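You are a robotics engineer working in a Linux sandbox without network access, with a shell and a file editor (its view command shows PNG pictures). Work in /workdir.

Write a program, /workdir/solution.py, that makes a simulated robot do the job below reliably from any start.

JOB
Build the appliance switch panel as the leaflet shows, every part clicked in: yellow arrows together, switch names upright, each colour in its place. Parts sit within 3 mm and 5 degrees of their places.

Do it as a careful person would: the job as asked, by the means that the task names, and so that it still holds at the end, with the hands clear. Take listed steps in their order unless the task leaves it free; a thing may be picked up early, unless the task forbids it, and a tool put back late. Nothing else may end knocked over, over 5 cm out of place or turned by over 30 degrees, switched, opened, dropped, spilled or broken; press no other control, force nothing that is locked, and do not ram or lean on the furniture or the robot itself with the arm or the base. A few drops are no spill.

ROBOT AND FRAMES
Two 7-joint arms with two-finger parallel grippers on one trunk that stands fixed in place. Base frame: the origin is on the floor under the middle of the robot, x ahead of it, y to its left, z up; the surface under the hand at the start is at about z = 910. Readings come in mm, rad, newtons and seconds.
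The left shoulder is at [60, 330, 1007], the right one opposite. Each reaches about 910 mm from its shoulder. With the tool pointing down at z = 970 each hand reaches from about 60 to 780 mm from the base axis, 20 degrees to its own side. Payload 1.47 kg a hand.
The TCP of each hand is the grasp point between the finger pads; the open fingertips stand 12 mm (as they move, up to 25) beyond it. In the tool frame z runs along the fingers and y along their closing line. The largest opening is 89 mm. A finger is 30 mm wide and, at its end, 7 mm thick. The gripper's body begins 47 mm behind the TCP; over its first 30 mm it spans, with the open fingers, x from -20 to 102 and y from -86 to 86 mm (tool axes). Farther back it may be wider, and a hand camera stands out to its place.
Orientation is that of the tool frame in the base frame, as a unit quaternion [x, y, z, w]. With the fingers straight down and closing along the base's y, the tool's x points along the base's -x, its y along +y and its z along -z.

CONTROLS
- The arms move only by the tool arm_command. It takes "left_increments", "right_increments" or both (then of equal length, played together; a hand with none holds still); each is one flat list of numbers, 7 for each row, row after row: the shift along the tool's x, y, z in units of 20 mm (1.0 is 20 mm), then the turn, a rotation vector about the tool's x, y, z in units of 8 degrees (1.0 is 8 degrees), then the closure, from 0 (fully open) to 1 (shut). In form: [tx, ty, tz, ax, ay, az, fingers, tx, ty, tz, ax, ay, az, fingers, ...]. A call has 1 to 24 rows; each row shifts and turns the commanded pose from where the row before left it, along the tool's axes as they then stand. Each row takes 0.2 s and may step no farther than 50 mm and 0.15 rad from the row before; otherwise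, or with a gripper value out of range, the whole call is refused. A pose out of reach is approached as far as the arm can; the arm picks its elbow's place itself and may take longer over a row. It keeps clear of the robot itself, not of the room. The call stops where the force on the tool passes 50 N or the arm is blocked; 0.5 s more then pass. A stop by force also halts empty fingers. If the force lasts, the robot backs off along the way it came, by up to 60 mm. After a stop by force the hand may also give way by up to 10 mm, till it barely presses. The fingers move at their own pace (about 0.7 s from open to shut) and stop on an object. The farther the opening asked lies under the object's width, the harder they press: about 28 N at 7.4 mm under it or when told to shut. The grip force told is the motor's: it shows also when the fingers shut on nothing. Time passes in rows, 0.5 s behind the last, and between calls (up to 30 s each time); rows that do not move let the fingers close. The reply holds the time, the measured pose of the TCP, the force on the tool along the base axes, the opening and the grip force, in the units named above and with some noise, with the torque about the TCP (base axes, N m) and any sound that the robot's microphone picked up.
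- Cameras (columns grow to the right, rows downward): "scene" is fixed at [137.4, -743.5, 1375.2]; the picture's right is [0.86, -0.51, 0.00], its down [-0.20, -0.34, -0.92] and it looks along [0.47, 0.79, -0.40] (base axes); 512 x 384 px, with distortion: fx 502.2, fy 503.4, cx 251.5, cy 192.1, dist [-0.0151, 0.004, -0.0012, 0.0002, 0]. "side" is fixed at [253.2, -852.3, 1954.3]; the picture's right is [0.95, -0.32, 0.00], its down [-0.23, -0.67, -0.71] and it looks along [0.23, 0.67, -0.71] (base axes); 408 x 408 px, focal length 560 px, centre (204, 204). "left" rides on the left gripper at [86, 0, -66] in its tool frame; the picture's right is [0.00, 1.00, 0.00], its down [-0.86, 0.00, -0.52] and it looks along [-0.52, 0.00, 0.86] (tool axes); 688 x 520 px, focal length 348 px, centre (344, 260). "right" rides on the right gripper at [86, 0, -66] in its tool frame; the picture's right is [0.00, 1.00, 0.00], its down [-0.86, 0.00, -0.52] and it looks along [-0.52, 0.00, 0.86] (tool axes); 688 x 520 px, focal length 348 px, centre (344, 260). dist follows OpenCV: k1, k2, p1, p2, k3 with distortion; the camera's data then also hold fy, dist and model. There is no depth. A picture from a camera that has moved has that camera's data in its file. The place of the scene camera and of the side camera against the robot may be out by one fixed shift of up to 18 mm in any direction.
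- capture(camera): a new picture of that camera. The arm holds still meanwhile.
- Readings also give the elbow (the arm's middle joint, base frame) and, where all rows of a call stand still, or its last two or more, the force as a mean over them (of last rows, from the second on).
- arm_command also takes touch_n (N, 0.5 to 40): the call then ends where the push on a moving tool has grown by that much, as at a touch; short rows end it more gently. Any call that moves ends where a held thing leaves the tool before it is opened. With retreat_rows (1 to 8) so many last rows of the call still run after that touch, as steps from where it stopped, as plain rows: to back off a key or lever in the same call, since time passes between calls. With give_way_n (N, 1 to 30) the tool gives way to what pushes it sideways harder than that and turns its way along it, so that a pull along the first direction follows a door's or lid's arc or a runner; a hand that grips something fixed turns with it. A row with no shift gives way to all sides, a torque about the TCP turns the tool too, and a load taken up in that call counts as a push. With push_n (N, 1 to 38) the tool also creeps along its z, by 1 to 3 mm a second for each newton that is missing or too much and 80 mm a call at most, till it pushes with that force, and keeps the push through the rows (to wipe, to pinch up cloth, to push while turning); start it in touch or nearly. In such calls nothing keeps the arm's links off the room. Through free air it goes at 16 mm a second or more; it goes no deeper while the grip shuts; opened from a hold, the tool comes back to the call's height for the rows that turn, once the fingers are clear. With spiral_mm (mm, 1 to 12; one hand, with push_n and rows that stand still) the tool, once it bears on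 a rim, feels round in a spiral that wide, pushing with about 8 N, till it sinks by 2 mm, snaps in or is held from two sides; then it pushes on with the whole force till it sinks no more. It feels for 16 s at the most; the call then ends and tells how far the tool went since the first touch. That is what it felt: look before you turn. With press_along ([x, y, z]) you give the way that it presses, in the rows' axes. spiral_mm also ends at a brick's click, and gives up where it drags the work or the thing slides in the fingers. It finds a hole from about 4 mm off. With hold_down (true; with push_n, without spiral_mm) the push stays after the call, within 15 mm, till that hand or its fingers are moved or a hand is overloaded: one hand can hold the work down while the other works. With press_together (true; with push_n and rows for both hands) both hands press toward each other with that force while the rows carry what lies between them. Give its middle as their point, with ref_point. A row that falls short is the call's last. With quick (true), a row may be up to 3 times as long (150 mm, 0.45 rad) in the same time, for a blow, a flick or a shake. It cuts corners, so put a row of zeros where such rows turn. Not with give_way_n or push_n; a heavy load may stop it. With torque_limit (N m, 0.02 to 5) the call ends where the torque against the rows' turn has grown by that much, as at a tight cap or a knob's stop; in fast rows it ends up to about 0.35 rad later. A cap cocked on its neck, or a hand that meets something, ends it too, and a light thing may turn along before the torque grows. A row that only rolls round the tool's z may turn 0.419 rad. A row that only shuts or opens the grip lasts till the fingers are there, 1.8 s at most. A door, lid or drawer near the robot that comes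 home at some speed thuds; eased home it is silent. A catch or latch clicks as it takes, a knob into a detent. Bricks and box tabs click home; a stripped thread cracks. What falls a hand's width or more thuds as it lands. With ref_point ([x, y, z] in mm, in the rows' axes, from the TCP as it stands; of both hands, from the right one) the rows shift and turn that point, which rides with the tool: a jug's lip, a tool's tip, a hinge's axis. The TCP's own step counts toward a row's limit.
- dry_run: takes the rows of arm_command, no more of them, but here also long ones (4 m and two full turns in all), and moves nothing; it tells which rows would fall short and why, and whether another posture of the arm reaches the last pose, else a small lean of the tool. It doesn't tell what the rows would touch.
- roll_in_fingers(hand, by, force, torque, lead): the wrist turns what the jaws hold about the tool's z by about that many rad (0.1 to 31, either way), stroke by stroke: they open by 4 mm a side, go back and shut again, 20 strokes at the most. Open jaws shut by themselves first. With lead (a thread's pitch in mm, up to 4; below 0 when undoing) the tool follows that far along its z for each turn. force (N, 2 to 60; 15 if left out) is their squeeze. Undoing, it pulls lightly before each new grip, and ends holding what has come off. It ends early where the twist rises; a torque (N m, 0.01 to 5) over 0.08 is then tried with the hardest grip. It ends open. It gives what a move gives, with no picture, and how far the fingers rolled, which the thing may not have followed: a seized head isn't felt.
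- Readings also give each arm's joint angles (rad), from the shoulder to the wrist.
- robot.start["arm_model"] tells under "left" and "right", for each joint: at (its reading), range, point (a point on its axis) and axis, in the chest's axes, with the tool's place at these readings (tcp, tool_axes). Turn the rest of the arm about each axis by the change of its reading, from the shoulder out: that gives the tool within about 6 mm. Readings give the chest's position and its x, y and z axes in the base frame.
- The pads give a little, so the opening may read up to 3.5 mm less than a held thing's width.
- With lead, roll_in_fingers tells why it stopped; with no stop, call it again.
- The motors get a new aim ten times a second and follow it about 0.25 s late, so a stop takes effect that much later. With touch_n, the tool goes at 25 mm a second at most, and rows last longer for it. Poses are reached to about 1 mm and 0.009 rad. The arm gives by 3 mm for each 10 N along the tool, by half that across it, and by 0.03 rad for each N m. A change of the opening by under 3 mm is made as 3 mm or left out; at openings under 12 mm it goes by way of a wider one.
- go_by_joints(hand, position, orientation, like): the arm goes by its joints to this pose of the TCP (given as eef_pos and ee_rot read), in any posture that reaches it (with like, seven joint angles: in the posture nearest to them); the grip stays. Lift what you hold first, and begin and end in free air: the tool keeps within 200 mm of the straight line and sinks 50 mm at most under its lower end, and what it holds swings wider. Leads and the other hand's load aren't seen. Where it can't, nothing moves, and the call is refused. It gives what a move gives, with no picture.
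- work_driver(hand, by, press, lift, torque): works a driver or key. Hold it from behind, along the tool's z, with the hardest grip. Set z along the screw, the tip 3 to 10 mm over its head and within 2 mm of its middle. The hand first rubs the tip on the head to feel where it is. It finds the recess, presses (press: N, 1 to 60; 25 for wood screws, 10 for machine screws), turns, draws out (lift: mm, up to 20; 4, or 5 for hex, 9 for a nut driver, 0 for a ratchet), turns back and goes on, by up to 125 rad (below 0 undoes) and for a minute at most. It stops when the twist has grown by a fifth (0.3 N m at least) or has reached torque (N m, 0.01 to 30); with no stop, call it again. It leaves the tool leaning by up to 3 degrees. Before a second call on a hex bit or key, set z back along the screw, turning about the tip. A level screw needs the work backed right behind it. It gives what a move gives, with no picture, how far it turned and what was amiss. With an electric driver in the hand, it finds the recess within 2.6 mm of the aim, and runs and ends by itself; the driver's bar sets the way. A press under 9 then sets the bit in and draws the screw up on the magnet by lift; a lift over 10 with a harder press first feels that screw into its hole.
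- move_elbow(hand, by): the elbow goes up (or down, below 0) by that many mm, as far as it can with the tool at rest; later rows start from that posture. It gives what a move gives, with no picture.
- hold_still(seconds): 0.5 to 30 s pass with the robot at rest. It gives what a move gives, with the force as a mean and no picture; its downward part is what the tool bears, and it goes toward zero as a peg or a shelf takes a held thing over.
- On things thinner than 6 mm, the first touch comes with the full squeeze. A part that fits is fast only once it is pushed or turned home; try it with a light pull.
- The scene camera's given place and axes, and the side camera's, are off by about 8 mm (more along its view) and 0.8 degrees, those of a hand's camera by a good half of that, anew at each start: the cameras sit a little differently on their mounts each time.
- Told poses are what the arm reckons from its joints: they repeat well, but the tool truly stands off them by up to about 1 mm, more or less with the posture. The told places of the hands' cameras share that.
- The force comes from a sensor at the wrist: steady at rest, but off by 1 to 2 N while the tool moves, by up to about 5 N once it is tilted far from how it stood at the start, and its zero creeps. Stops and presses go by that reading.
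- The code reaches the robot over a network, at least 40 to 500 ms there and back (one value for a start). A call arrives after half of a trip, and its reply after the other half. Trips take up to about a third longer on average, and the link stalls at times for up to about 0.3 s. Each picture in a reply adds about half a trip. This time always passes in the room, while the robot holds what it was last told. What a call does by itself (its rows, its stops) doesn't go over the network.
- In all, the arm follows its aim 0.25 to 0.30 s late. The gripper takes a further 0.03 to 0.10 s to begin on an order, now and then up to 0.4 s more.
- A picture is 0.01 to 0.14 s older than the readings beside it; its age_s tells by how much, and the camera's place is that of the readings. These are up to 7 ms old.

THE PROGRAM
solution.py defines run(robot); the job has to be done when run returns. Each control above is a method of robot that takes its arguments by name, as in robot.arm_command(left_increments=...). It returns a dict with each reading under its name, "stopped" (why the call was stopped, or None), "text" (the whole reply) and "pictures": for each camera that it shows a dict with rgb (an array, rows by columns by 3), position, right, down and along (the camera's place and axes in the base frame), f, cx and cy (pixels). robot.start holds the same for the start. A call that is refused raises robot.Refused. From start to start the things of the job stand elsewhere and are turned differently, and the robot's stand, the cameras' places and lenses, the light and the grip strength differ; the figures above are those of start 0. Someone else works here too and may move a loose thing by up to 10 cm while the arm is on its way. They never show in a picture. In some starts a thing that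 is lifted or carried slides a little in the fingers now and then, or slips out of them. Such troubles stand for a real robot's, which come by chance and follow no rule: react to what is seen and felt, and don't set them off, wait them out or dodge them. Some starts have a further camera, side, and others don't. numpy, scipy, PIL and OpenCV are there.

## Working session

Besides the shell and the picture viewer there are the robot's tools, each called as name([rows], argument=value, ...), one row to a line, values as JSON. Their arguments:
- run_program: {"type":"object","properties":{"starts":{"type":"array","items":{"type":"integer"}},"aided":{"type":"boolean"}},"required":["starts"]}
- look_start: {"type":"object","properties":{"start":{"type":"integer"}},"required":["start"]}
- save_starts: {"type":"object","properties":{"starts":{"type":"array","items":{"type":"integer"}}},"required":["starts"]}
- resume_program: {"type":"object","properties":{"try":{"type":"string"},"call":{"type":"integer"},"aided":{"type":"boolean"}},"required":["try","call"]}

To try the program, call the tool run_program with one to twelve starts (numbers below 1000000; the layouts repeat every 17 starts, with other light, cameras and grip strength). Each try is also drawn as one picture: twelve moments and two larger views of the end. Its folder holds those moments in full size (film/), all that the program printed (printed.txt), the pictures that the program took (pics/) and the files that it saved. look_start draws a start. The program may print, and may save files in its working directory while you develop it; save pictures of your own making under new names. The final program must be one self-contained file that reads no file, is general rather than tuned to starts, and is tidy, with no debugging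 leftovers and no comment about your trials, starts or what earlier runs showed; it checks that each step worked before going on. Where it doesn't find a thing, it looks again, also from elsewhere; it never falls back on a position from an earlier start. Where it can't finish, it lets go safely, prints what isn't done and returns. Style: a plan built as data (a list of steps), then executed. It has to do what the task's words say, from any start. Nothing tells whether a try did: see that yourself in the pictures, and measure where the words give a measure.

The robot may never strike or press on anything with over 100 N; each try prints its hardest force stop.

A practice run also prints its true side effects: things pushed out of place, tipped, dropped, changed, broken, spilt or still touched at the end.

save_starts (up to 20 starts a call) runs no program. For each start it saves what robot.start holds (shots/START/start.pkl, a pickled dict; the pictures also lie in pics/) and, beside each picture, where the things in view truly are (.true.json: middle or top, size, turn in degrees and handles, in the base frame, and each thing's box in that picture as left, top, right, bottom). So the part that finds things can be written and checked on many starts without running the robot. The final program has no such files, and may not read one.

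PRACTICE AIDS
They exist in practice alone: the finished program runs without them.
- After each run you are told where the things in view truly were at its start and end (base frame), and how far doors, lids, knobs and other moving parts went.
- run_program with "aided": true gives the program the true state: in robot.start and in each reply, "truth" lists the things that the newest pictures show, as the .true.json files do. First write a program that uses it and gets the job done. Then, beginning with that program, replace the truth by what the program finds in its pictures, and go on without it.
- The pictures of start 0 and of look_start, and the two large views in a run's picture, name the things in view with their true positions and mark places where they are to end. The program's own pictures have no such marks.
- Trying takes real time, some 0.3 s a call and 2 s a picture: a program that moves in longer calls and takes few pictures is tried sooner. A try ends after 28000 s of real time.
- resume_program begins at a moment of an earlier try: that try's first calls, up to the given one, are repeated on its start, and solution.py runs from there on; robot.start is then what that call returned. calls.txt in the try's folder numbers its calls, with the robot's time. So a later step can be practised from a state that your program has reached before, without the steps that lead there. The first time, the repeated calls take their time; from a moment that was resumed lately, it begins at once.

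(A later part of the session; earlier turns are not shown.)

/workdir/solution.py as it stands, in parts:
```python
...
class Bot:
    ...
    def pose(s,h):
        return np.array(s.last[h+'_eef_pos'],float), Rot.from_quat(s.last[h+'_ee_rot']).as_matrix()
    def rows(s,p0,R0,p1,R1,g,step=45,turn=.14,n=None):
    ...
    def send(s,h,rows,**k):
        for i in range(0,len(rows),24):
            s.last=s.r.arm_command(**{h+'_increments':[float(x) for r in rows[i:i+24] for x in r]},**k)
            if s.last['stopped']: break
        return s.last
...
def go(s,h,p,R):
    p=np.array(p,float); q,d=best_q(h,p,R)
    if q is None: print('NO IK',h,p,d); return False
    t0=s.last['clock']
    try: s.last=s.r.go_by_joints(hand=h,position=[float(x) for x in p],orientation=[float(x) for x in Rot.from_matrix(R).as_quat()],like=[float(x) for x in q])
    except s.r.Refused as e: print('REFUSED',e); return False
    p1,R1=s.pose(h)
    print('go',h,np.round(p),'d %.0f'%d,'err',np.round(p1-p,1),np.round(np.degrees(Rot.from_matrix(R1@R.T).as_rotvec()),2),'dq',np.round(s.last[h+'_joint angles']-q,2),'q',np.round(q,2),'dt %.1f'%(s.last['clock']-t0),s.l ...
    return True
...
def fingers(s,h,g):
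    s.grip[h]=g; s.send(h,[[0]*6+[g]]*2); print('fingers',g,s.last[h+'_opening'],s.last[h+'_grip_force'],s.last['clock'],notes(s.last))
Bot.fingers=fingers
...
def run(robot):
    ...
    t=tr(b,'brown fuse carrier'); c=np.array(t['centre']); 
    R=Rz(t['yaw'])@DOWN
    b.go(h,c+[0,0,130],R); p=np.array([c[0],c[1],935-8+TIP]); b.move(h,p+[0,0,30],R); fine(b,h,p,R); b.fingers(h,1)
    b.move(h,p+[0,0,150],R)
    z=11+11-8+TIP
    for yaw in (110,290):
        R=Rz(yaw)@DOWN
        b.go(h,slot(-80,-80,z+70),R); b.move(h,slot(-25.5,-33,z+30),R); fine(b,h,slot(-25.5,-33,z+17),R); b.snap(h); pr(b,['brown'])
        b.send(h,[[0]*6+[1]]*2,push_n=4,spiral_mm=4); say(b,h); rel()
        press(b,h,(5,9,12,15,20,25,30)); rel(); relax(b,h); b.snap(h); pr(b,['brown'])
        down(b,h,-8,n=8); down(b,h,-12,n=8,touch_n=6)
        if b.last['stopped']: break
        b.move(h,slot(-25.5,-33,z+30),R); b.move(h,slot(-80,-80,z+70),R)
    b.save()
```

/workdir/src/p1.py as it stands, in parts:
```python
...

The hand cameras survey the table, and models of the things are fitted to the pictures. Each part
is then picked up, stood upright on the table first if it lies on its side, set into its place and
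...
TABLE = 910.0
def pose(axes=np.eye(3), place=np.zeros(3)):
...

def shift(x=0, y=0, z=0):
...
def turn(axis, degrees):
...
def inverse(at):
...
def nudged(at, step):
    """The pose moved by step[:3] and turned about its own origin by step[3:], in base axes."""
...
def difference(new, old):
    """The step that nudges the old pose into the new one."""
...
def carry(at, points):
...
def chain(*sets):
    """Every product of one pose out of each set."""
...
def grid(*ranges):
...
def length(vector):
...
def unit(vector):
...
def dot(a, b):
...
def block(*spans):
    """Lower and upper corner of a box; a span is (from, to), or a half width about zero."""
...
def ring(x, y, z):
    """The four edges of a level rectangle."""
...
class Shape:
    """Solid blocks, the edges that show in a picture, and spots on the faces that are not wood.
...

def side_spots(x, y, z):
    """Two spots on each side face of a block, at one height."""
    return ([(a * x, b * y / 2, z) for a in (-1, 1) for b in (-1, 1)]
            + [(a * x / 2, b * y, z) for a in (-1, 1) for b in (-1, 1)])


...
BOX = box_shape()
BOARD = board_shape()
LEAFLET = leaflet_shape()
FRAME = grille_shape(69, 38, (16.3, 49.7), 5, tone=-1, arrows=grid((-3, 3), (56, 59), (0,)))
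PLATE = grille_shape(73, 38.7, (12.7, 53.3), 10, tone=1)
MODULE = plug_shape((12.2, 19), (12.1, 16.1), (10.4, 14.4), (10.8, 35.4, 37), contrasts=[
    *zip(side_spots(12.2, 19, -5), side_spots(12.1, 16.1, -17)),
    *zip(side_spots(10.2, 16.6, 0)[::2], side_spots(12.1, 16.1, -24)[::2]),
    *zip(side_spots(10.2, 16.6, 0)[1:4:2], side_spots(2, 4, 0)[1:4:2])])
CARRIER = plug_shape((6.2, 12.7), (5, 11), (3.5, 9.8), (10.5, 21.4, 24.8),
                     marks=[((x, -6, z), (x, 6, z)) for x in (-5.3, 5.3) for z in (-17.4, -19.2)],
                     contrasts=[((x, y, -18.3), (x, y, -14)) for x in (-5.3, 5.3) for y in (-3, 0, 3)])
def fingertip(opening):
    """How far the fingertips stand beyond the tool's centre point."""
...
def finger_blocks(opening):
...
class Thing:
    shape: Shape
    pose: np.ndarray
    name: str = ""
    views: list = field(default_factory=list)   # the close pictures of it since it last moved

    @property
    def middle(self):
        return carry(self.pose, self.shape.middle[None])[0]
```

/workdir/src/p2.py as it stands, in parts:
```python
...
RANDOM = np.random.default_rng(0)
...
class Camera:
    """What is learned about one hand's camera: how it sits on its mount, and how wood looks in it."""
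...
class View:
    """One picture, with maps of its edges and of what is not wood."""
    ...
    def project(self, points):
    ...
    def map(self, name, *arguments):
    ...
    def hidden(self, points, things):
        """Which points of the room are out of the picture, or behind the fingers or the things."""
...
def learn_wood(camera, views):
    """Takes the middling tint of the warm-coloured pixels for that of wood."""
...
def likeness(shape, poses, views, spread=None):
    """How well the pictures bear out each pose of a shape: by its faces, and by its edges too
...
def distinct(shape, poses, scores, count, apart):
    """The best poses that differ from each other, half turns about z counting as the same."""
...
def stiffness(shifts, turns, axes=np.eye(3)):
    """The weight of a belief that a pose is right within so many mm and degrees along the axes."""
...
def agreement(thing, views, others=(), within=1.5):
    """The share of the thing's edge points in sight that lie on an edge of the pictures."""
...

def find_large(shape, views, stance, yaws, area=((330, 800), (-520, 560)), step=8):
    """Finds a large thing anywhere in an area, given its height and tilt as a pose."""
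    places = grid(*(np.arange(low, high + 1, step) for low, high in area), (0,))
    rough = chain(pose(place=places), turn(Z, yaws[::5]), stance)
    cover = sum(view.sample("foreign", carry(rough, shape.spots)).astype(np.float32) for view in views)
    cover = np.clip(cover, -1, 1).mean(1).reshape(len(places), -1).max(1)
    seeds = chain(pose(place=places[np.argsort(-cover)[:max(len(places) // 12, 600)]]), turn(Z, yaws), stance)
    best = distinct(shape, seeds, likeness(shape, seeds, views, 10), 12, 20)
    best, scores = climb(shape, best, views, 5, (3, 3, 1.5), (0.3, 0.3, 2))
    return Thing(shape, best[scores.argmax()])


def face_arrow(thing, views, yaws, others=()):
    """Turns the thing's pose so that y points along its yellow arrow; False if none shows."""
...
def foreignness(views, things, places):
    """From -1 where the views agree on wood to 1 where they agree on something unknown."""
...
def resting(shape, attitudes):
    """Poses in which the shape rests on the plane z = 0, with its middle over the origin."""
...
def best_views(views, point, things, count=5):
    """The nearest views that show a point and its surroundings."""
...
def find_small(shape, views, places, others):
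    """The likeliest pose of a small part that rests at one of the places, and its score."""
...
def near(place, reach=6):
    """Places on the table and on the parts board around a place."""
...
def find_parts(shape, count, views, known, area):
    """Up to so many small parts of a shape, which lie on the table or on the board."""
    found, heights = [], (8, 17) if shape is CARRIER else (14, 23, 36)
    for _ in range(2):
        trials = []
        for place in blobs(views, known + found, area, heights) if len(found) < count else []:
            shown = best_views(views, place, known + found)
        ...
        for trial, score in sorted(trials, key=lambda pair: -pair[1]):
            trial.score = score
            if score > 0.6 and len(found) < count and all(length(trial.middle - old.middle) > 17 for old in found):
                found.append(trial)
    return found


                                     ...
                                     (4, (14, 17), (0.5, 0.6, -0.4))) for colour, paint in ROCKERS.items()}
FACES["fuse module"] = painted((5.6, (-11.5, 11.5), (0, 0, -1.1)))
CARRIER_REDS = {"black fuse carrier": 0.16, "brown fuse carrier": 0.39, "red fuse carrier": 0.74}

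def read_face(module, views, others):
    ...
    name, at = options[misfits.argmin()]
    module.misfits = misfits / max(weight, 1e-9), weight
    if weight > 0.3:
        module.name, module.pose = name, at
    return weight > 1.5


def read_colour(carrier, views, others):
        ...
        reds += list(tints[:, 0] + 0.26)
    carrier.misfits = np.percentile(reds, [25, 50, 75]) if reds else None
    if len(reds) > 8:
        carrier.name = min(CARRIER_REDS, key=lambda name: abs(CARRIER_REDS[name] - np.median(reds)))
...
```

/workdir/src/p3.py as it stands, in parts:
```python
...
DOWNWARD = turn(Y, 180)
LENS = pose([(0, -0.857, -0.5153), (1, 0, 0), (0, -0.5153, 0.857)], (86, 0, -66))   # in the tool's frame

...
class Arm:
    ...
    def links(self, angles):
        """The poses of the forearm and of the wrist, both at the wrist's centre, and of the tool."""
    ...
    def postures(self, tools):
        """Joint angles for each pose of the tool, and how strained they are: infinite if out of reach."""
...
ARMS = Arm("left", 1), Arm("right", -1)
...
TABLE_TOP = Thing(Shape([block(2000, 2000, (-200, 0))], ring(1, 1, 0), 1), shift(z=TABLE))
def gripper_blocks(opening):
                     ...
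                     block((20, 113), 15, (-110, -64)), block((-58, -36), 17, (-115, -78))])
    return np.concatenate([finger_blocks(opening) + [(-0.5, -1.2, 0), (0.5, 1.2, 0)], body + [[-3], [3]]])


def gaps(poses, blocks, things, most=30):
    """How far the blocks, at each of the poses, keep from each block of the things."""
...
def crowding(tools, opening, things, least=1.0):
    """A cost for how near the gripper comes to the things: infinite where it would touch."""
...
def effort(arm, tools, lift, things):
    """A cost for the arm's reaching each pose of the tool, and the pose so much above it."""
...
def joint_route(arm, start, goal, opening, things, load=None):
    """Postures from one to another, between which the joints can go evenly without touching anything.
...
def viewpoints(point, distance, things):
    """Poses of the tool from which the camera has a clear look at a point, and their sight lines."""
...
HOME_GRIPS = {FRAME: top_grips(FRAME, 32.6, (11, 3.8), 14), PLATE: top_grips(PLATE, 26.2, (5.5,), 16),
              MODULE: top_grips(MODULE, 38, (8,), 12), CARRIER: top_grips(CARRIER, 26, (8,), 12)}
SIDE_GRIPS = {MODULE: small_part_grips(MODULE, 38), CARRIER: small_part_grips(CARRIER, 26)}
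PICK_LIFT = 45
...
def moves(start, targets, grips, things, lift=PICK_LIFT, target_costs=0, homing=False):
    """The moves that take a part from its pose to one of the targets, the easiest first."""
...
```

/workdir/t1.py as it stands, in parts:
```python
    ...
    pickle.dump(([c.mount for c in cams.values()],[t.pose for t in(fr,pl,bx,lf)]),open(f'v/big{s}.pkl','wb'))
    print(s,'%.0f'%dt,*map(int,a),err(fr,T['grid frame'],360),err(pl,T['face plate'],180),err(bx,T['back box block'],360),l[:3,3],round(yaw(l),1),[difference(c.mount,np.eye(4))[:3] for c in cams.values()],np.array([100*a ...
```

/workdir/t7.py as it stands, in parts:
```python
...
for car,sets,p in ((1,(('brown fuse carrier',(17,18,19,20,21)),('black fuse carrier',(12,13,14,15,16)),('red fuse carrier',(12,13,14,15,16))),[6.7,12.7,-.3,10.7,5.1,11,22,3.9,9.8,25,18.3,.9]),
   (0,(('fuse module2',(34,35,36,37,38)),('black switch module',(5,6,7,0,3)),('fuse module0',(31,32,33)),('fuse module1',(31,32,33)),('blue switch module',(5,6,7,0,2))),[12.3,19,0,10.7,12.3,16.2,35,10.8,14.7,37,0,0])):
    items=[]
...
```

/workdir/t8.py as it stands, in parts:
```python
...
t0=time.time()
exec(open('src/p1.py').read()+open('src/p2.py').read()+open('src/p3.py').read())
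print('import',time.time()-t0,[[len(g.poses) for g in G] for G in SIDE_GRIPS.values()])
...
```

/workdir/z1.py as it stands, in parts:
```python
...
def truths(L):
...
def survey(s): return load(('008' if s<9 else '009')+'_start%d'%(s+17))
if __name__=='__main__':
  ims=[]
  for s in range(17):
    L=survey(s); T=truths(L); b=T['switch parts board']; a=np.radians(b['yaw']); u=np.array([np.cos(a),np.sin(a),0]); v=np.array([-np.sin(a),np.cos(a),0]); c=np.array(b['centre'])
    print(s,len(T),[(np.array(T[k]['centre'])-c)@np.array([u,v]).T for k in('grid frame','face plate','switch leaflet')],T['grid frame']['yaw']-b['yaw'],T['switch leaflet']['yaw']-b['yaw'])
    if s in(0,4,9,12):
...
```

```bash
cd /workdir; python3 - <<'EOF'
s=open('src/p3.py').read()
s=s.replace("(86, 0, -66))   # in the tool's frame","(85.6, 0, -65.5))   # in the tool's frame")
s=s.replace('''    return np.concatenate([finger_blocks(opening) + [(-0.5, -1.2, 0), (0.5, 1.2, 0)], body + [[-3], [3]]])
''','''    closing = max(fingertip(opening - 14) - fingertip(opening), 0)
    return np.concatenate([finger_blocks(opening) + [(-0.5, -1.2, 0), (0.5, 1.2, closing)], body + [[-3], [3]]])
''')
open('src/p3.py','w').write(s)
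s=open('src/p1.py').read()
s=s.replace('''    views: list = field(default_factory=list)   # the close pictures of it since it last moved
''','''    sure: bool = False   # whether the name was read from close by
    views: list = field(default_factory=list)   # the close pictures of it since it last moved
''')
s=s.replace('''def side_spots(''','''def joined(shape, part, place):
    """A shape with a part added to it."""
    both = Shape(np.concatenate([shape.blocks, part.blocks + place]), ring(1, 1, 0), 1, shape.spots)
    both.points, both.tangents = np.r_[shape.points, part.points + place], np.r_[shape.tangents, part.tangents]
    return both


def side_spots(''')
open('src/p1.py','w').write(s)
s=open('src/p2.py').read()
s=s.replace("            trial.score = score\n","").replace("    module.misfits = misfits / max(weight, 1e-9), weight\n","").replace("    carrier.misfits = np.percentile(reds, [25, 50, 75]) if reds else None\n","")
s=s.replace("    if weight > 0.3:\n","    if weight > 0.7:\n").replace("    return weight > 1.5","    return weight > 2")
open('src/p2.py','w').write(s)
EOF
cat > src/p4.py <<'EOF'


# ------------------------------------------------------------------------------------ the robot

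WIDE_OPEN = 89.0


class Setback(Exception):
    """Something is not as expected, so that the table has to be looked over again."""


class Rig:
    """The robot, of which one arm works while the other rests."""

    def __init__(self, robot):
        self.robot, self.readings, self.arm = robot, robot.start, ARMS[1]
        self.cameras = {arm: Camera() for arm in ARMS}
        self.asked = {arm: WIDE_OPEN for arm in ARMS}
        self.load = None   # what the fingers hold, with its pose in the tool's frame
        self.clicks = 0

    def read(self, name):
        return np.array(self.readings[f"{self.arm.name}_{name}"], float)

    @property
    def tool(self):
        return pose(Rotation.from_quat(self.read("ee_rot")).as_matrix(), self.read("eef_pos"))

    def call(self, control, **arguments):
        try:
            reply = getattr(self.robot, control)(**arguments)
        except self.robot.Refused as refusal:
            raise Setback(f"{control} was refused: {refusal}") from None
        self.clicks += any(line.startswith("heard") and "snap" in line for line in reply["text"].splitlines())
        self.readings = {**self.readings, **reply}
        if self.load and self.read("opening") < 7:
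            self.load = None
            raise Setback("the part slipped out of the fingers")
        return reply

    def rows(self, steps, **guards):
        """Runs steps given in the tool's axes, in mm and rad; tells whether they all ran."""
        closure = np.full((len(steps), 1), 1 - self.asked[self.arm] / WIDE_OPEN)
        rows = np.c_[steps / np.repeat([20, np.radians(8)], 3), closure]
        return not self.call("arm_command", **{self.arm.name + "_increments": rows.ravel().tolist()}, **guards)["stopped"]

    def line(self, target, step=20, **guards):
        gap = difference(target, self.tool)
        count = int(np.clip(max(length(gap[:3]) / step, length(gap[3:]) / 0.1) + 1, 1, 24))
        way = nudged(self.tool, gap * np.linspace(0, 1, count + 1)[:, None])
        return self.rows(np.array([difference(at, np.eye(4)) for at in inverse(way[:-1]) @ way[1:]]), **guards)

    def settle(self, target, within=0.4):
        """Goes to a pose nearby, and makes up for what the arm falls short of it."""
        for _ in range(4):
            gap = difference(target, self.tool)
            if length(gap[:3]) > within or length(gap[3:]) > within / 60:
                self.line(target, 10)

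    def feel(self, target, force, within):
        """Goes toward a pose until something is touched; tells whether that was close to the pose."""
        for _ in range(2):
            if self.line(target, 2.5, touch_n=force) or length(target[:3, 3] - self.tool[:3, 3]) < within:
                return True
        return False

    def rise(self, height):
        self.line(shift(z=height) @ self.tool, 15)

    def push(self, force, way, count, sideways=np.zeros(3), **guards):
        """Presses along a direction for so many rows, shifting sideways meanwhile."""
        back = self.tool[:3, :3].T
        steps = np.tile(np.r_[back @ sideways / count, 0, 0, 0], (count, 1))
        self.rows(steps, push_n=force, press_along=(back @ way).tolist(), **guards)

    def ease(self, way):
        """Takes the force off after a push."""
        for _ in range(3):
            self.push(1, way, 6)
            if abs(dot(self.read("force"), way)) < 4:
                break

    def fingers(self, opening):
        if opening != self.asked[self.arm]:
            self.asked[self.arm] = opening
            self.load = None if opening else self.load
            self.rows(np.zeros((2, 6)))

    def travel(self, target, things):
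        """Goes by the joints to a pose in free air, on a way that keeps clear of the things."""
        angles, strain = self.arm.postures(target[None])
        route = strain[0] < np.inf and joint_route(self.arm, self.read("joint angles"), angles[0],
                                                   float(self.read("opening")), things, self.load)
        if not route:
            raise Setback("there is no free way for the arm")
        for start, end in zip(route, route[1:]):
            for angles in np.linspace(start, end, 2 + int(np.abs(end - start)[:6].max() / 1.0))[1:]:
                at = self.arm.links(angles)[2]
                if self.call("go_by_joints", hand=self.arm.name, position=at[:3, 3].tolist(), like=angles.tolist(),
                             orientation=Rotation.from_matrix(at[:3, :3]).as_quat().tolist())["stopped"]:
                    raise Setback("the arm was stopped on its way")

    def use(self, arm, things):
        if arm is not self.arm:
            self.travel(self.arm.rest, things)
            self.arm = arm

    def look(self):
        picture = self.call("capture", camera=self.arm.name)["pictures"][self.arm.name]
        return View(picture, self.cameras[self.arm], self.tool, float(self.read("opening")))


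# ------------------------------------------------------------------------------------ the table

# Where the left camera surveys from: its place, and the hand's turn and tilt. The right one mirrors it.
SURVEY = [(420, 200, 1210, 180, 31), (560, 420, 1190, 180, 31), (730, 420, 1190, 180, 31), (730, 230, 1190, 180, 31),
          (730, 40, 1190, 180, 31), (560, 40, 1190, 180, 31), (560, 230, 1190, 180, 31), (540, 290, 1170, 270, 8),
          (540, 100, 1170, 90, 8), (520, 150, 1220, 10, -22)]
UNEXPLORED = Thing(Shape([block((330, 900), 700, (0, 120)), block((800, 1100), 700, (0, 280))], ring(1, 1, 0), 1),
                   shift(z=TABLE))
USUAL_HEIGHTS = {FRAME: TABLE + 28, PLATE: TABLE + 33}
BOARD_PLACES = {FRAME: (-210, -40), PLATE: (215, -40)}


def heading(at):
    return np.degrees(np.arctan2(at[1, 0], at[0, 0]))


def level(at, height):
    return shift(*at[:2, 3], height) @ turn(Z, heading(at))


class Scene:
    """What is known about the things on the table."""

    def __init__(self, rig):
        self.rig = rig
        self.panel = None   # the box with all that is clicked into it
        self.fixtures, self.loose, self.spots = [], [], []

    def things(self, but=None):
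        if self.panel is None:
            return [TABLE_TOP, UNEXPLORED]
        return [TABLE_TOP, self.panel, *self.fixtures, *(part for part in self.loose if part is not but)]

    def cover(self, but=None):
        """The things that may hide another one."""
        return [self.panel, *(part for part in self.loose if part is not but)]

    def survey(self, wanted):
        """Looks the table over and finds the panel and the parts of the wanted shapes."""
        rig, views = self.rig, []
        aside = shift(*RANDOM.uniform(-25, 5, 2)) if rig.cameras[rig.arm].wood_tint is not None else np.eye(4)
        for arm in sorted(ARMS, key=lambda arm: arm is not rig.arm):
            rig.use(arm, self.things())
            rig.fingers(WIDE_OPEN)
            for x, y, z, yaw, tilt in SURVEY:
                lens = aside @ shift(x, y * arm.side, z) @ turn(Z, yaw * arm.side) @ turn(Y, tilt) @ DOWNWARD
                rig.travel(lens @ shift(*-LENS[:3, 3]), self.things())
                views.append(rig.look())
            learn_wood(rig.cameras[arm], views[-len(SURVEY):])
        self.interpret(views, wanted)

    def interpret(self, views, wanted):
        panel, sheets = self.find_panel_and_sheets(views, [shape for shape in (FRAME, PLATE) if shape in wanted])
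        if not self.fixtures:
            self.fixtures = [self.find_board(views, sheets, panel), self.find_leaflet(views, panel)]
        known, middle = [panel, self.fixtures[1], *sheets], self.fixtures[0].pose[1, 3]
        area = (270, 860), (middle - 570, middle + 620)
        for shape in (MODULE, CARRIER):
            known += find_parts(shape, wanted.count(shape), views, known, area)
        self.panel, self.loose = panel, known[2:]
        for part in self.loose[len(sheets):]:
            self.read_name(part, views)
        spots = grid((315, 345, 375), np.arange(-360, 361, 40), (TABLE,))
        bare = foreignness(views, [], (spots[:, None] + grid((-30, 0, 30), (-30, 0, 30), (0,))).reshape(-1, 3))
        self.spots = spots[bare.reshape(len(spots), -1).mean(1) < -0.2]

    def find_panel_and_sheets(self, views, shapes):
        """Finds the large things; the first time, that also shows how the cameras sit on their mounts."""
        overhead = [view for view in views if view.told[2, 2] < -0.98 and view.told[0, 3] < 650]
        if self.panel is None:
            panel = find_large(BOX, overhead, shift(z=TABLE + 94), np.arange(0, 90, 6))
            face_arrow(panel, views, [0, 90, 180, 270])
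        else:
            area = [(place - 120, place + 120) for place in self.panel.pose[:2, 3]]
            stance = pose(self.panel.pose[:3, :3], (0, 0, self.panel.pose[2, 3]))
            panel = find_large(self.panel.shape, overhead, stance, np.arange(-30, 31, 5), area, 6)
        sheets = [find_large(shape, overhead, shift(z=USUAL_HEIGHTS[shape]), np.arange(0, 180, 6)) for shape in shapes]
        for sheet in sheets:
            sheet.pose = level(sheet.pose, USUAL_HEIGHTS[sheet.shape])
        beliefs = [stiffness(5, 3)] + [stiffness((5, 5, 0.5), (0.2, 0.2, 3))] * len(sheets)
        align([panel, *sheets], views, beliefs, (14, 12, 10, 8, 6, 4, 3, 3),
              cameras=list(self.rig.cameras.values()) if self.panel is None else [])
        for view in views:
            view.maps.clear()
        if agreement(panel, views) < 0.6:
            raise Setback("the box is not seen clearly")
        for sheet in sheets:
            for height in (None, TABLE + 24, TABLE + 12, TABLE + 40, panel.pose[2, 3] + 12):
                if height and agreement(sheet, views, [panel]) < 0.7:
                    trial = find_large(sheet.shape, overhead, shift(z=height), np.arange(0, 180, 6), leans=6)
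                    align([trial], views, [stiffness(8, 8)], (8, 6, 4, 3, 3), [panel])
                    sheet.pose = max(sheet, trial, key=lambda one: agreement(one, views, [panel])).pose
            sheet.name = "grid frame" if sheet.shape is FRAME else "face plate"
        return panel, [sheet for sheet in sheets if agreement(sheet, views, [panel]) > 0.55]

    @staticmethod
    def find_board(views, sheets, panel):
        """The parts board, starting from the frame and the plate that lie on its rails."""
        if not sheets:
            raise Setback("the parts board is not seen")
        trials = []
        for sheet in sheets:
            at = level(sheet.pose, TABLE + 9) @ turn(Z, 180 * (sheet.pose[0, 1] < 0))
            trials.append(Thing(BOARD, at @ shift(*np.negative(BOARD_PLACES[sheet.shape]))))
            align(trials[-1:], views, [stiffness((1, 1, 0.1), (0.01, 0.01, 0.3))], (4, 3), [panel, *sheets])
        return max(trials, key=lambda trial: agreement(trial, views, [panel, *sheets], 2))

    @staticmethod
    def find_leaflet(views, panel):
        facing = [view for view in views if view.told[0, 3] > 650 or view.told[0, 2] > 0.3]
        leaflet = find_large(LEAFLET, facing, shift(z=TABLE) @ turn(X, 63.3), np.arange(-110, -69, 2),
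                             ((700, 950), (-300, 300)), 6)
        align([leaflet], facing, [stiffness((10, 10, 0.5), (0.5, 0.5, 3))], (12, 8, 5, 3), [panel])
        return leaflet

    def read_name(self, part, views):
        """Reads from the pictures which part it is and which way round; tells whether they show it well."""
        if part.shape is FRAME:
            return face_arrow(part, views, [0, 180], [self.panel])
        reader = {MODULE: read_face, CARRIER: read_colour}.get(part.shape)
        return reader is None or reader(part, views, self.cover(part))

    def look_at(self, thing, point, distance):
        """Takes a close picture of a thing: of its front if that is still unread, and from a new side."""
        rig = self.rig
        tools, sights = viewpoints(point, distance, self.things(thing))
        costs = crowding(tools, WIDE_OPEN, [thing], 18) + 0.6 * (1 - sights[:, 2]) + RANDOM.uniform(0, 0.1, len(tools))
        costs += 1.5 * (not thing.sure) * (1 - np.minimum(sights @ thing.pose[:3, 2], 0.8))
        for view in thing.views:
            costs += 6 * np.maximum(sights @ unit(view.pose[:3, 3] - point) - 0.65, 0)
        turning = 0.08 * (3 - np.einsum("nij,ij->n", tools[:, :3, :3], rig.tool[:3, :3]))
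        costs = np.array([costs + effort(arm, tools, 30, self.things()) + (turning if arm is rig.arm else 0.45)
                          for arm in ARMS])
        if not np.isfinite(costs).any():
            raise Setback("there is no place to look from")
        arm, best = np.unravel_index(costs.argmin(), costs.shape)
        rig.use(ARMS[arm], self.things())
        rig.travel(tools[best], self.things())
        rig.fingers(WIDE_OPEN)
        thing.views.append(rig.look())

    def inspect(self, part):
        """Measures where a part lies, and reads its name, in close pictures from two sides."""
        small, cover = part.shape in SIDE_GRIPS, self.cover(part)
        while len(part.views) < 2:
            self.look_at(part, part.middle, 165 if small else 230)
        align([part], part.views, [stiffness(2, 4) if small else stiffness(2, 1)], (6, 4, 3, 2), cover)
        if small:
            found = find_small(part.shape, part.views, near(part.middle, 12), cover)[0]
            if agreement(found, part.views, cover) > agreement(part, part.views, cover) + 0.04:
                part.sure &= dot(found.pose[:3, 2], part.pose[:3, 2]) > 0.9
                part.pose = found.pose @ turn(Z, 180 * (dot(found.pose[:3, 1], part.pose[:3, 1]) < 0))
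        if agreement(part, part.views, cover) < 0.6:
            raise Setback(f"the {part.name or 'part'} is not where it was")
        part.sure |= self.read_name(part, part.views)

    def inspect_box(self):
        """Measures the empty box and reads its arrow in close pictures."""
        box = self.panel
        while len(box.views) < 2 or not box.sure:
            if len(box.views) > 4:
                raise Setback("the box's arrow is not seen")
            self.look_at(box, box.pose[:3, 3], 210)
            align([box], box.views, [stiffness(2, 1)], (6, 4, 3, 2))
            box.sure = face_arrow(box, box.views, [0, 90, 180, 270])
        if agreement(box, box.views) < 0.6:
            raise Setback("the box is not where it was")

    def free_places(self, part, attitudes):
        """Poses in which a part can be set down on the bare table, and a cost for each."""
        room = gaps(pose(place=self.spots), np.array([block(1, 1, (5, 6))]), self.things(part)[1:], 150).min(1)
        costs = np.maximum(110 - room, 0) / 60 + np.abs(np.abs(self.spots[:, 1]) - 160) / 600
        costs[room < 45] = np.inf
        chosen = []
        while len(chosen) < 5 and np.isfinite(costs).any():
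            chosen.append((self.spots[costs.argmin()], costs.min()))
            costs[length(self.spots - chosen[-1][0]) < 100] = np.inf
        if not chosen:
            raise Setback("there is no free place on the table")
        spots, costs = map(np.array, zip(*chosen))
        poses = resting(part.shape, chain(turn(Z, np.arange(0, 360, 20)), attitudes))
        return chain(pose(place=spots), poses), np.repeat(costs, len(poses))


# -------------------------------------------------------------------------------------- the job

@dataclass
class Step:
    name: str
    shape: Shape
    seat: tuple   # where the part's front ends up, from the middle of the box's rim
    snug: int = 0   # the way along x to the wall or the neighbour that a module is lined up against

    @property
    def yaws(self):
        """The ways round that the part may go in."""
        return [0] if self.shape is FRAME or "switch" in self.name else [0, 180]


PLAN = [
    Step("grid frame", FRAME, (0, 0, 0)),
    Step("red switch", MODULE, (-25, 33, 11), -1),
    Step("blue switch", MODULE, (0, 33, 11), -1),
    Step("black switch", MODULE, (25, 33, 11)),
    Step("fuse module", MODULE, (-25, -33, 11), -1),
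    Step("fuse module", MODULE, (0, -33, 11), -1),
    Step("fuse module", MODULE, (25, -33, 11)),
    Step("face plate", PLATE, (0, 0, 10)),
    Step("brown fuse carrier", CARRIER, (-25, -33, 22)),
    Step("black fuse carrier", CARRIER, (0, -33, 22)),
    Step("red fuse carrier", CARRIER, (25, -33, 22)),
]

# How far above its seat a part enters its opening, and how far above it is clear of its neighbours.
ENTRY = {FRAME: 5, MODULE: 26, PLATE: 11, CARRIER: 14}
CLEAR = {FRAME: 5, MODULE: 37, PLATE: 15, CARRIER: 14}
HOVER = 20
STANDING, LYING = np.eye(4)[None], turn(Y, [90, -90])
MOST_SETBACKS, MOST_ROUNDS = 8, 30


class Builder:
    def __init__(self, robot):
        self.rig = Rig(robot)
        self.scene = Scene(self.rig)
        self.undone = list(PLAN)
        self.origin = None   # where the part in the hand was picked up, and with which grips

    def work(self):
        """Takes the steps of the plan in their order, and looks again after each setback."""
        for _ in range(MOST_SETBACKS + 1):
            try:
                self.let_go()
                self.scene.survey([step.shape for step in self.undone])
                while self.undone:
                    self.install(self.undone[0])
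                break
            except Setback as setback:
                print(f"Setback at the {self.undone[0].name}: {setback}.")
        try:
            self.let_go()
            self.rig.travel(self.rig.arm.rest, self.scene.things())
        except Setback as setback:
            print(f"The hand did not get to its rest: {setback}.")

    def install(self, step):
        """Brings one part to its seat, by way of the table if it has to be gripped anew."""
        for _ in range(MOST_ROUNDS):
            if step is not self.undone[0] if self.undone else True:
                return
            if step.shape is FRAME:
                self.scene.inspect_box()
            part = self.likeliest(step)
            if len(part.views) < 2:
                self.scene.inspect(part)
                continue
            part, move, homing = self.next_move(part, step)
            if not self.pick(part, move):
                self.done(part, step)
            elif homing:
                self.insert(part, step, move)
            else:
                self.set_down(part, move.target)
        raise Setback("it does not go in")

    def done(self, part, step):
        self.scene.loose.remove(part)
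        self.scene.panel.shape = joined(self.scene.panel.shape, part.shape, np.array(step.seat))
        self.undone.remove(step)
        print(f"The {step.name} is clicked in.")

    def likeliest(self, step):
        """The loose part that is most likely to be the one that a step needs."""
        parts = [part for part in self.scene.loose if part.shape is step.shape and (part.name == step.name or not part.sure)]
        if not parts:
            raise Setback("the part is not to be seen")
        return max(parts, key=lambda part: (part.name == step.name, not part.name, round(part.pose[2, 2]), -part.middle[0]))

    def next_move(self, part, step):
        """The best move for a part: home, else upright onto the table, else down on its side in a handier
        way, else that of a neighbour out of the way. Gives the part moved, the move and whether it goes home."""
        scene = self.scene
        things = scene.things(part)
        seats = scene.panel.pose @ shift(*step.seat) @ turn(Z, step.yaws)

        def home(at):
            return moves(at, seats, HOME_GRIPS[part.shape], things, CLEAR[part.shape] + HOVER, homing=True)

        def onto_table(one, at, attitudes, sorts=5):
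            places, costs = scene.free_places(one, attitudes)
            for grips in SIDE_GRIPS.get(one.shape, [])[:sorts]:
                found = moves(at, places, grips, scene.things(one), target_costs=costs)
                if found:
                    return found
            return []

        def best(found, onward, count):
            totals = {}
            for move in found:
                if len(totals) < count and tuple(move.target.ravel().round()) not in totals:
                    then = onward(move.target)
                    totals[tuple(move.target.ravel().round())] = move.cost + (then[0].cost if then else np.inf), move
            total, move = min(totals.values(), key=lambda pair: pair[0], default=(np.inf, None))
            return move if total < np.inf else None

        found = home(part.pose) if part.sure and part.pose[2, 2] > 0.8 else []
        if found:
            return part, found[0], True
        if part.shape in SIDE_GRIPS:
            move = best(onto_table(part, part.pose, STANDING, 3), home, 16)
            if not move:
                found = onto_table(part, part.pose, LYING)
                move = best(found[::len(found) // 40 + 1], lambda at: onto_table(part, at, STANDING, 1), 12)
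            if move:
                return part, move, False
        for other in sorted(scene.loose, key=lambda other: length(other.middle - part.middle))[1:4]:
            if other.shape in SIDE_GRIPS:
                scene.inspect(other)
                found = onto_table(other, other.pose, STANDING, 1) or onto_table(other, other.pose, LYING)
                if found:
                    return other, found[0], False
        raise Setback("no grip on the part is free")

    def pick(self, part, move):
        """Grips a part and lifts it. Gives False if it turns out to be fast in the panel."""
        rig, scene = self.rig, self.scene
        rig.use(move.arm, scene.things())
        rig.fingers(move.grips.opening)
        rig.travel(shift(z=PICK_LIFT) @ part.pose @ move.grip, scene.things())
        view, cover = rig.look(), scene.cover(part)
        belief = stiffness(1, 2) if part.shape in SIDE_GRIPS else stiffness(1, 0.5)
        align([part], [*part.views, view], [belief], (4, 3, 2), cover)
        if agreement(part, [view], cover, 2.5) < 0.45:
            raise Setback("the part is no longer there")
        tool, part.views = part.pose @ move.grip, []
        rig.settle(shift(z=PICK_LIFT - 10) @ tool, 1)
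        if not rig.feel(tool, 6, 1.5):
            raise Setback("the fingers met something")
        rig.settle(tool, 0.7)
        rig.fingers(0)
        if abs(rig.read("opening") - move.grips.width) > 5:
            rig.fingers(move.grips.opening)
            raise Setback("the fingers did not close on the part")
        rig.load, self.origin = Thing(part.shape, inverse(move.grip)), (part, part.pose, move.grips)
        if length(part.middle[:2] - scene.panel.pose[:2, 3]) < 50 and not rig.feel(shift(z=8) @ tool, 5, 3):
            rig.line(tool)
            rig.fingers(move.grips.opening)
            rig.rise(PICK_LIFT)
            return False
        rig.rise(PICK_LIFT)
        return True

    def check_hold(self, view):
        """Finds how the part sits in the fingers now; gives it as a thing in the room."""
        load, tool = self.rig.load, self.rig.tool
        small = load.shape in SIDE_GRIPS
        pads = shift(z=fingertip(view.opening) - 5)
        slides = chain(tool @ pads, pose(place=grid(np.arange(-9, 10, 1.5), (0,), np.arange(-6, 10, 1.5))),
                       turn(Y, np.arange(-30, 31, 5) * (1 if small else 0.5)), inverse(pads) @ load.pose)
        starts = distinct(load.shape, slides, likeness(load.shape, slides, [view], 5), 4, 2.5)
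        trials = [Thing(load.shape, at) for at in (tool @ load.pose, *starts)]
        for trial in trials:
            align([trial], [view], [stiffness((1, 0.4, 0.5), (0.5, 1.5, 0.5), tool[:3, :3])], (4, 3, 2))
        scores = [agreement(trial, [view]) + 0.12 * (trial is trials[0]) for trial in trials]
        held = trials[np.argmax(scores)]
        load.pose = inverse(tool) @ held.pose
        return held

    def set_down(self, part, target):
        """Sets the part in the hand down at a pose, lets go and takes a picture of it."""
        rig, things, grips = self.rig, self.scene.things(part), self.origin[2]
        planned = target @ inverse(rig.load.pose)
        rig.travel(shift(z=PICK_LIFT) @ planned, things)
        self.check_hold(rig.look())
        tool = target @ inverse(rig.load.pose)
        if not np.isfinite(crowding(tool[None], grips.width, things, 0) + effort(rig.arm, tool[None], 0, things))[0]:
            lowest = [carry(at, part.shape.corners)[:, 2].min() for at in (target, planned @ rig.load.pose)]
            tool = shift(z=lowest[0] - lowest[1]) @ planned
        rig.line(shift(z=6) @ tool, 10)
        rig.feel(shift(z=-3) @ tool, 2.5, 4.5)
        part.pose = rig.tool @ rig.load.pose
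        rig.fingers(grips.opening)
        rig.rise(PICK_LIFT)
        part.views = [rig.look()]

    def insert(self, part, step, move):
        """Sets the part in the hand into its seat and presses it home."""
        rig, panel, shape = self.rig, self.scene.panel, part.shape
        seat = inverse(panel.pose) @ move.target

        def tool_at(height, aside=0):
            return panel.pose @ shift(aside, 0, height) @ seat @ inverse(rig.load.pose)

        def height():
            return (inverse(panel.pose @ seat) @ rig.tool @ rig.load.pose)[2, 3]

        rig.travel(tool_at(CLEAR[shape] + HOVER), self.scene.things(part))
        clicks = rig.clicks
        for _ in range(3):
            view = rig.look()
            held = self.check_hold(view)
            align([panel], [view], [stiffness((1, 1, 0.3), (0.15, 0.15, 0.5))], (5, 4, 3, 2), [held])
            if agreement(panel, [view], [held], 2) < 0.4:
                raise Setback("the panel is not where it was")
            down = -panel.pose[:3, 2]
            rig.settle(tool_at(CLEAR[shape] + 4, -1.0 * step.snug))
            rig.push(6, down, min(CLEAR[shape] // 2 + 7, 24))
            if height() > ENTRY[shape] - 2.8 and rig.clicks == clicks:
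                rig.push(10, down, 2, spiral_mm=4)
            if height() < ENTRY[shape] - 2 or rig.clicks > clicks:
                break
            rig.ease(down)
            rig.line(tool_at(CLEAR[shape] + HOVER), 10)
        else:
            raise Setback("the part does not find its opening")
        if shape is not PLATE and rig.clicks == clicks:
            rig.push(8, down, 8, 1.8 * step.snug * panel.pose[:3, 0])
            for force in (15, 22, 28, 33):
                if rig.clicks == clicks and height() > -2.5:
                    rig.push(force, down, 6)
        rig.ease(down)
        part.pose = rig.tool @ rig.load.pose
        rig.fingers(move.grips.width + 7)
        rig.rise(30)
        if rig.clicks > clicks or self.press(part, step):
            self.done(part, step)

    def press(self, part, step):
        """Presses a part that lies in its seat with the tips of the closed fingers; tells whether it clicked."""
        rig, panel = self.rig, self.scene.panel
        spot = panel.pose @ shift(*step.seat) @ shift(y=12.5 * ("switch" in step.name))
        leans = np.array([0, -10, 10, -20, 20])
        tools = chain(spot, turn(Y, leans), turn(Z, [0, 180]), DOWNWARD, shift(z=-fingertip(0)))
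        tools[:, 2, 3] += np.repeat(15 * np.sin(np.radians(np.abs(leans))), 2)
        turning = 0.1 * (3 - np.einsum("nij,ij->n", tools[:, :3, :3], rig.tool[:3, :3]))
        tool = tools[np.argmin(effort(rig.arm, tools, 35, [TABLE_TOP]) + np.repeat(np.abs(leans), 2) / 10 + turning)]
        down, clicks = -panel.pose[:3, 2], rig.clicks
        rig.fingers(0)
        rig.travel(shift(z=35) @ tool, self.scene.things())
        rig.settle(shift(z=16) @ tool, 0.8)
        for force, count in ((8, 12), (18, 5), (27, 5), (33, 5), (38, 8)):
            if rig.clicks == clicks:
                rig.push(force, down, count)
        rig.ease(down)
        rig.rise(35)
        part.pose = panel.pose @ shift(*step.seat) @ shift(z=1.5)
        return rig.clicks > clicks

    def let_go(self):
        """Puts back what the hand holds, and lifts the hand clear."""
        rig = self.rig
        if rig.tool[2, 3] < TABLE + 190:
            rig.rise(40)
        if rig.load:
            self.set_down(*self.origin[:2])


def run(robot):
    builder = Builder(robot)
    builder.work()
    if builder.undone:
        print("Not done: " + ", ".join(step.name for step in builder.undone) + ".")
    else:
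        print("The panel is built.")
EOF
python3 - <<'EOF'
s=open('/workdir/src/p2.py').read()
s=s.replace("area=((330, 800), (-520, 560)), step=8):","area=((330, 800), (-520, 560)), step=8, leans=0.3):").replace("(3, 3, 1.5), (0.3, 0.3, 2))","(3, 3, 1.5 + leans / 2), (leans, leans, 2))")
open('/workdir/src/p2.py','w').write(s)
EOF
cat > dbg.py <<'EOF'


# ======================= debug harness (not part of the final file)
import time as _t, pickle as _pk, traceback as _tb
np.set_printoptions(precision=1, suppress=True, linewidth=220)
_T0=_t.time(); _N=[0,0]; _TRUTH={}; _PICS=[]; _LOG=open('dbg.txt','w'); _print=print
def _p(*a):
    _print('%4.0f'%(_t.time()-_T0),*a,file=_LOG,flush=True)
def print(*a): _p('#####',*a); _print('[%d]'%_N[0],*a)
_call=Rig.call
def _c(self,control,**k):
    _N[0]+=1; r=None
    try:
        r=_call(self,control,**k); return r
    finally:
        R=self.readings; h=self.arm.name
        if control=='capture' and r:
            self._truth=r.get('truth') or []
        else:
            ex={a:b for a,b in k.items() if a in('touch_n','push_n','spiral_mm')}
            n=len(k.get(h+'_increments',[]))//7
            notes=[x[:70] for x in R['text'].split('\n') if x.startswith(('heard','the ')) ]
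            _p('    c%d'%_N[0],h[0],control[:3],n or '',ex or '',np.array(R[h+'_eef_pos']),'F',np.array(R[h+'_force']),'o',R[h+'_opening'],(R['stopped'] or '')[18:90],notes or '',
               ('dq %.2f'%np.abs(np.array(R[h+'_joint angles'])-k['like']).max()) if 'like' in k else '')
Rig.call=_c
_look=Rig.look
def _l(self):
    v=_look(self); v.n=_N[1]; _N[1]+=1; v.truth=self._truth; v.hand=self.arm.name
    _PICS.append(dict(n=v.n,hand=v.hand,jpg=cv2.imencode('.png',v.rgb)[1] if 0 else None,told=v.told,tool=v.tool,opening=v.opening,truth=v.truth,call=_N[0]))
    _p('    c%d'%_N[0],'PIC',v.n); return v
Rig.look=_l
def _err(t,views):
    tr=[x for v in views[-1:] for x in v.truth]
    if not tr: return ''
    key={FRAME:'grid',PLATE:'plate',MODULE:'module',CARRIER:'carrier'}.get(t.shape,'back box')
    tr=[x for x in tr if key in x['name']]
    if not tr: return ''
    mid=t.middle if key!='back box' else carry(t.pose,np.array([[0,0,-42.5]]))[0]
    x=min(tr,key=lambda x:length(mid-x['centre']))
    return 'TRUE %s d%s tilt %.0f/%s yaw %.1f/%s'%(x['name'],mid+t.pose[:3,2]*2*('switch' in x['name'])-x['centre'],np.degrees(np.arccos(min(t.pose[2,2],1))),x['tilt'],heading(t.pose),x['yaw'])
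def _ov(tag,v,things):
    im=v.rgb.copy()
    for t,col in zip(things,((0,255,0),(255,0,255),(0,200,255))*9):
        P=carry(t.pose,t.shape.points); ok=~v.hidden(P,things)
        for q in v.project(P)[ok]: cv2.circle(im,(int(q[0]*8),int(q[1]*8)),7,col,-1,cv2.LINE_AA,3)
    cv2.putText(im,'%d %s'%(v.n,tag),(4,16),0,.55,(0,255,0),2); cv2.imwrite('ov_%03d_%s.jpg'%(v.n,tag),im[...,::-1],[1,88])
def _wrap(cls,name,after=None):
    f=getattr(cls,name)
    def g(self,*a,**k):
        _p(name,*[x.name for x in a if isinstance(x,(Thing,Step))]); r=None
        try: r=f(self,*a,**k); return r
        finally:
            if after:
                try: after(self,r,*a)
                except Exception: _p(_tb.format_exc())
    setattr(cls,name,g)
def _a_int(s,r,views,w):
    _p('  mounts',[difference(c.mount,np.eye(4))*(1,1,1,57,57,57) for c in s.rig.cameras.values()],'spots',len(s.spots))
    _STATE.append(([c.mount for c in s.rig.cameras.values()],[(c.wood_tint,c.wood_light) for c in s.rig.cameras.values()]))
    if s.panel:
        class V: truth=[x for v in views for x in v.truth]
        for t in [s.panel]+s.loose+s.fixtures: _p('  ',t.name,t.middle,'%.0f'%heading(t.pose),'%.2f'%agreement(t,best_views(views,t.middle,[]) or views,[o for o in s.cover(t) if o is not t]),_err(t,[V]) if t not in s.fixtures else '')
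        for v in views[5:7]+views[15:17]: _ov('survey',v,[s.panel]+s.loose+s.fixtures)
_STATE=[]
_wrap(Scene,'interpret',_a_int)
def _a_ins(s,r,t):
    _p('  ->',t.name,t.sure,t.middle,'z',np.round(t.pose[:3,2],2).tolist(),'agr',np.array([agreement(t,[v],s.cover(t)) for v in t.views])*100,_err(t,t.views))
    for v in t.views[:2]: _ov('insp',v,[t])
_wrap(Scene,'inspect',_a_ins)
_ib=Scene.inspect_box
def _ib2(s):
    n=len(s.panel.views); _ib(s); t=s.panel
    if len(t.views)>n:
        _p('  box',t.pose[:3,3],'agr',np.array([agreement(t,[v]) for v in t.views])*100,_err(t,t.views))
        for v in t.views: _ov('box',v,[t])
Scene.inspect_box=_ib2
def _a_nm(s,r,*a):
    if r:
        part,m,h=r; A=part.pose@m.grip; B=m.target@m.grip
        _p('  MOVE',part.name,'HOME' if h else 'up' if m.target[2,2]>.9 else 'lying',m.arm.name,'cost %.1f'%m.cost,'w',m.grips.width,m.grips.opening,'tilt %.0f -> %.0f'%tuple(np.degrees(np.arccos(-T[2,2]))*np.sign(T[2,0]+1e-6) for T in(A,B)),m.target[:3,3])
_wrap(Builder,'next_move',_a_nm)
for _n in('pick','set_down','insert','press'): _wrap(Builder,_n)
_ch=Builder.check_hold
def _ch2(s,v):
    old=s.rig.load.pose; t=_ch(s,v); d=difference(s.rig.load.pose,old)*(1,1,1,57,57,57)
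    _p('  hold',d,'agr %.2f'%agreement(t,[v]),_err(t,[v])); _ov('hold',v,[t,s.scene.panel]); return t
Builder.check_hold=_ch2
_al=align
def align(things,views,beliefs,reaches=(4,3,2),others=(),cameras=()):
    import sys; fn=sys._getframe(1).f_code.co_name; old=things[0].pose
    _al(things,views,beliefs,reaches,others,cameras)
    if fn in('pick','insert','aim'):
        t=things[0]; _p('  align',fn,difference(t.pose,old)*(1,1,1,57,57,57),'agr %.2f'%agreement(t,views[-1:],others,2.5 if fn=='pick' else 2),_err(t,views))
        _ov(fn,views[-1],[t]+(list(others) if fn!='pick' else []))
_run=run
def run(robot):
    try: _run(robot)
    except Exception: print(_tb.format_exc())
    _pk.dump((_PICS,_STATE),open('pics.pkl','wb')); _print('calls',_N,'real %.0f'%(_t.time()-_T0))
EOF
cat > mk.sh <<'EOF'
#!/bin/sh
cd /workdir; cat src/p1.py src/p2.py src/p3.py src/p4.py > solution.py; [ "$1" = final ] || cat dbg.py >> solution.py; python3 -m py_compile solution.py; wc -l solution.py
EOF
chmod +x mk.sh; ./mk.sh
cat > t10.py <<'EOF'
# offline: interpret + plan every move of the job on the saved surveys
import time,sys,pickle
exec(''.join(open(f'src/p{i}.py').read() for i in(1,2,3,4)))
from z1 import truths,survey
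np.set_printoptions(precision=1,suppress=True,linewidth=200)
class R: start={}
def scene_for(s):
    b=Builder(R); L=survey(s); V=[]
    for l in L[2:11]+L[12:21]+L[:2]:
        h,p=list(l['pictures'].items())[0]; st=l['state']
        V.append(View(p,b.rig.cameras[ARMS[h=='right']],pose(Rotation.from_quat(st[h+'_ee_rot']).as_matrix(),st[h+'_eef_pos']),st[h+'_opening']))
    for c in b.rig.cameras.values(): learn_wood(c,[v for v in V if v.camera is c])
    b.scene.interpret(V,[x.shape for x in PLAN]); T=truths(L); sc=b.scene
    sc.read_name(sc.loose[0],V)
    for t in sc.loose[2:]:
        k=min((k for k in T if 'module' in k or 'carrier' in k),key=lambda k:length(t.middle-T[k]['centre'])); t.name=k.replace('switch module','switch').rstrip('012')
    B=T['switch parts board']; t=T['switch leaflet']; l=inverse(shift(*t['centre'][:2],910)@turn(Z,t['yaw']))@sc.fixtures[1].pose
    print(s,'board',sc.fixtures[0].pose[:2,3]-B['centre'][:2],round(heading(sc.fixtures[0].pose)-B['yaw'],1),'leaflet',l[:3,3],round(heading(l),1),'spots',len(sc.spots),len(sc.loose),'box yaw',round(heading(sc.panel.pose)-T['back box block']['yaw']),flush=True)
    ix=lambda sh:[FRAME,PLATE,MODULE,CARRIER,BOX,BOARD,LEAFLET].index(sh)
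    pickle.dump(([(ix(t.shape),t.pose,t.name) for t in [sc.panel]+sc.fixtures+sc.loose],sc.spots),open(f'v/scene{s}.pkl','wb'))
if __name__=='__main__':
    for s in map(int,sys.argv[1:]): scene_for(s)
EOF
export OMP_NUM_THREADS=1 OPENBLAS_NUM_THREADS=1; (python3 t10.py 0 1 2 3 4 5 6 7 > /tmp/a.txt 2>&1 &) ; time python3 t10.py 8 9 10 11 12 13 14 15 16 > /tmp/b.txt 2>&1; cat /tmp/a.txt /tmp/b.txt
```

```text
1558 solution.py
0 board [ 0.5 -0.4] -0.0 leaflet [  0.5 -95.3   2.3] 0.5 spots 57 11 box yaw 0
1 board [ 0.4 -0.2] 0.2 leaflet [  1.5 -95.5   2.8] 0.1 spots 57 11 box yaw 0
2 board [0.9 0.7] 0.5 leaflet [ -1.8 -95.    3.9] -0.3 spots 57 11 box yaw 0
3 board [0.1 0.5] 0.3 leaflet [  1.1 -95.7   4.1] 0.5 spots 54 11 box yaw 1
4 board [-0.8 -0.9] -0.2 leaflet [  2.8 -96.6   1.3] 0.5 spots 57 11 box yaw 0
5 board [-0.8  0.2] -0.1 leaflet [  0.  -95.6   0.6] -0.4 spots 55 11 box yaw 0
6 board [ 0.5 -0.4] 0.0 leaflet [  0.3 -95.3   4.6] 0.0 spots 57 11 box yaw 0
7 board [-1.  0.] -0.3 leaflet [  0.1 -96.5   4.6] 0.6 spots 57 11 box yaw 0
8 board [-0.1 -0.1] -0.2 leaflet [  0.1 -90.    1.2] -0.0 spots 57 11 box yaw 0
9 board [-0.1 -0. ] 0.4 leaflet [  0.9 -83.3   0.8] 3.8 spots 57 11 box yaw 0
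10 board [-0.8 -0.5] 0.4 leaflet [  1.2 -96.1   3.7] 0.5 spots 57 11 box yaw 0
11 board [-0.3 -0.5] 0.4 leaflet [  0.4 -95.7   2.2] -0.4 spots 57 11 box yaw 0
12 board [-1.1  0.6] -0.4 leaflet [  0.4 -96.4   3.3] 0.0 spots 57 11 box yaw 0
13 board [0.4 0.1] -0.0 leaflet [ -1.5 -94.7   2.3] 0.2 spots 57 11 box yaw 0
14 board [0.  0.5] -0.1 leaflet [ -0.4 -95.3   3.3] 0.1 spots 57 11 box yaw 0
15 board [-1.5  1.1] 0.0 leaflet [  0.2 -96.5   3.6] 0.0 spots 57 11 box yaw 0
16 board [-0.1 -1. ] -0.0 leaflet [  1.7 -94.9   3.1] 0.2 spots 54 11 box yaw 0
real	2m54.407s
user	2m47.833s
sys	0m1.822s
```

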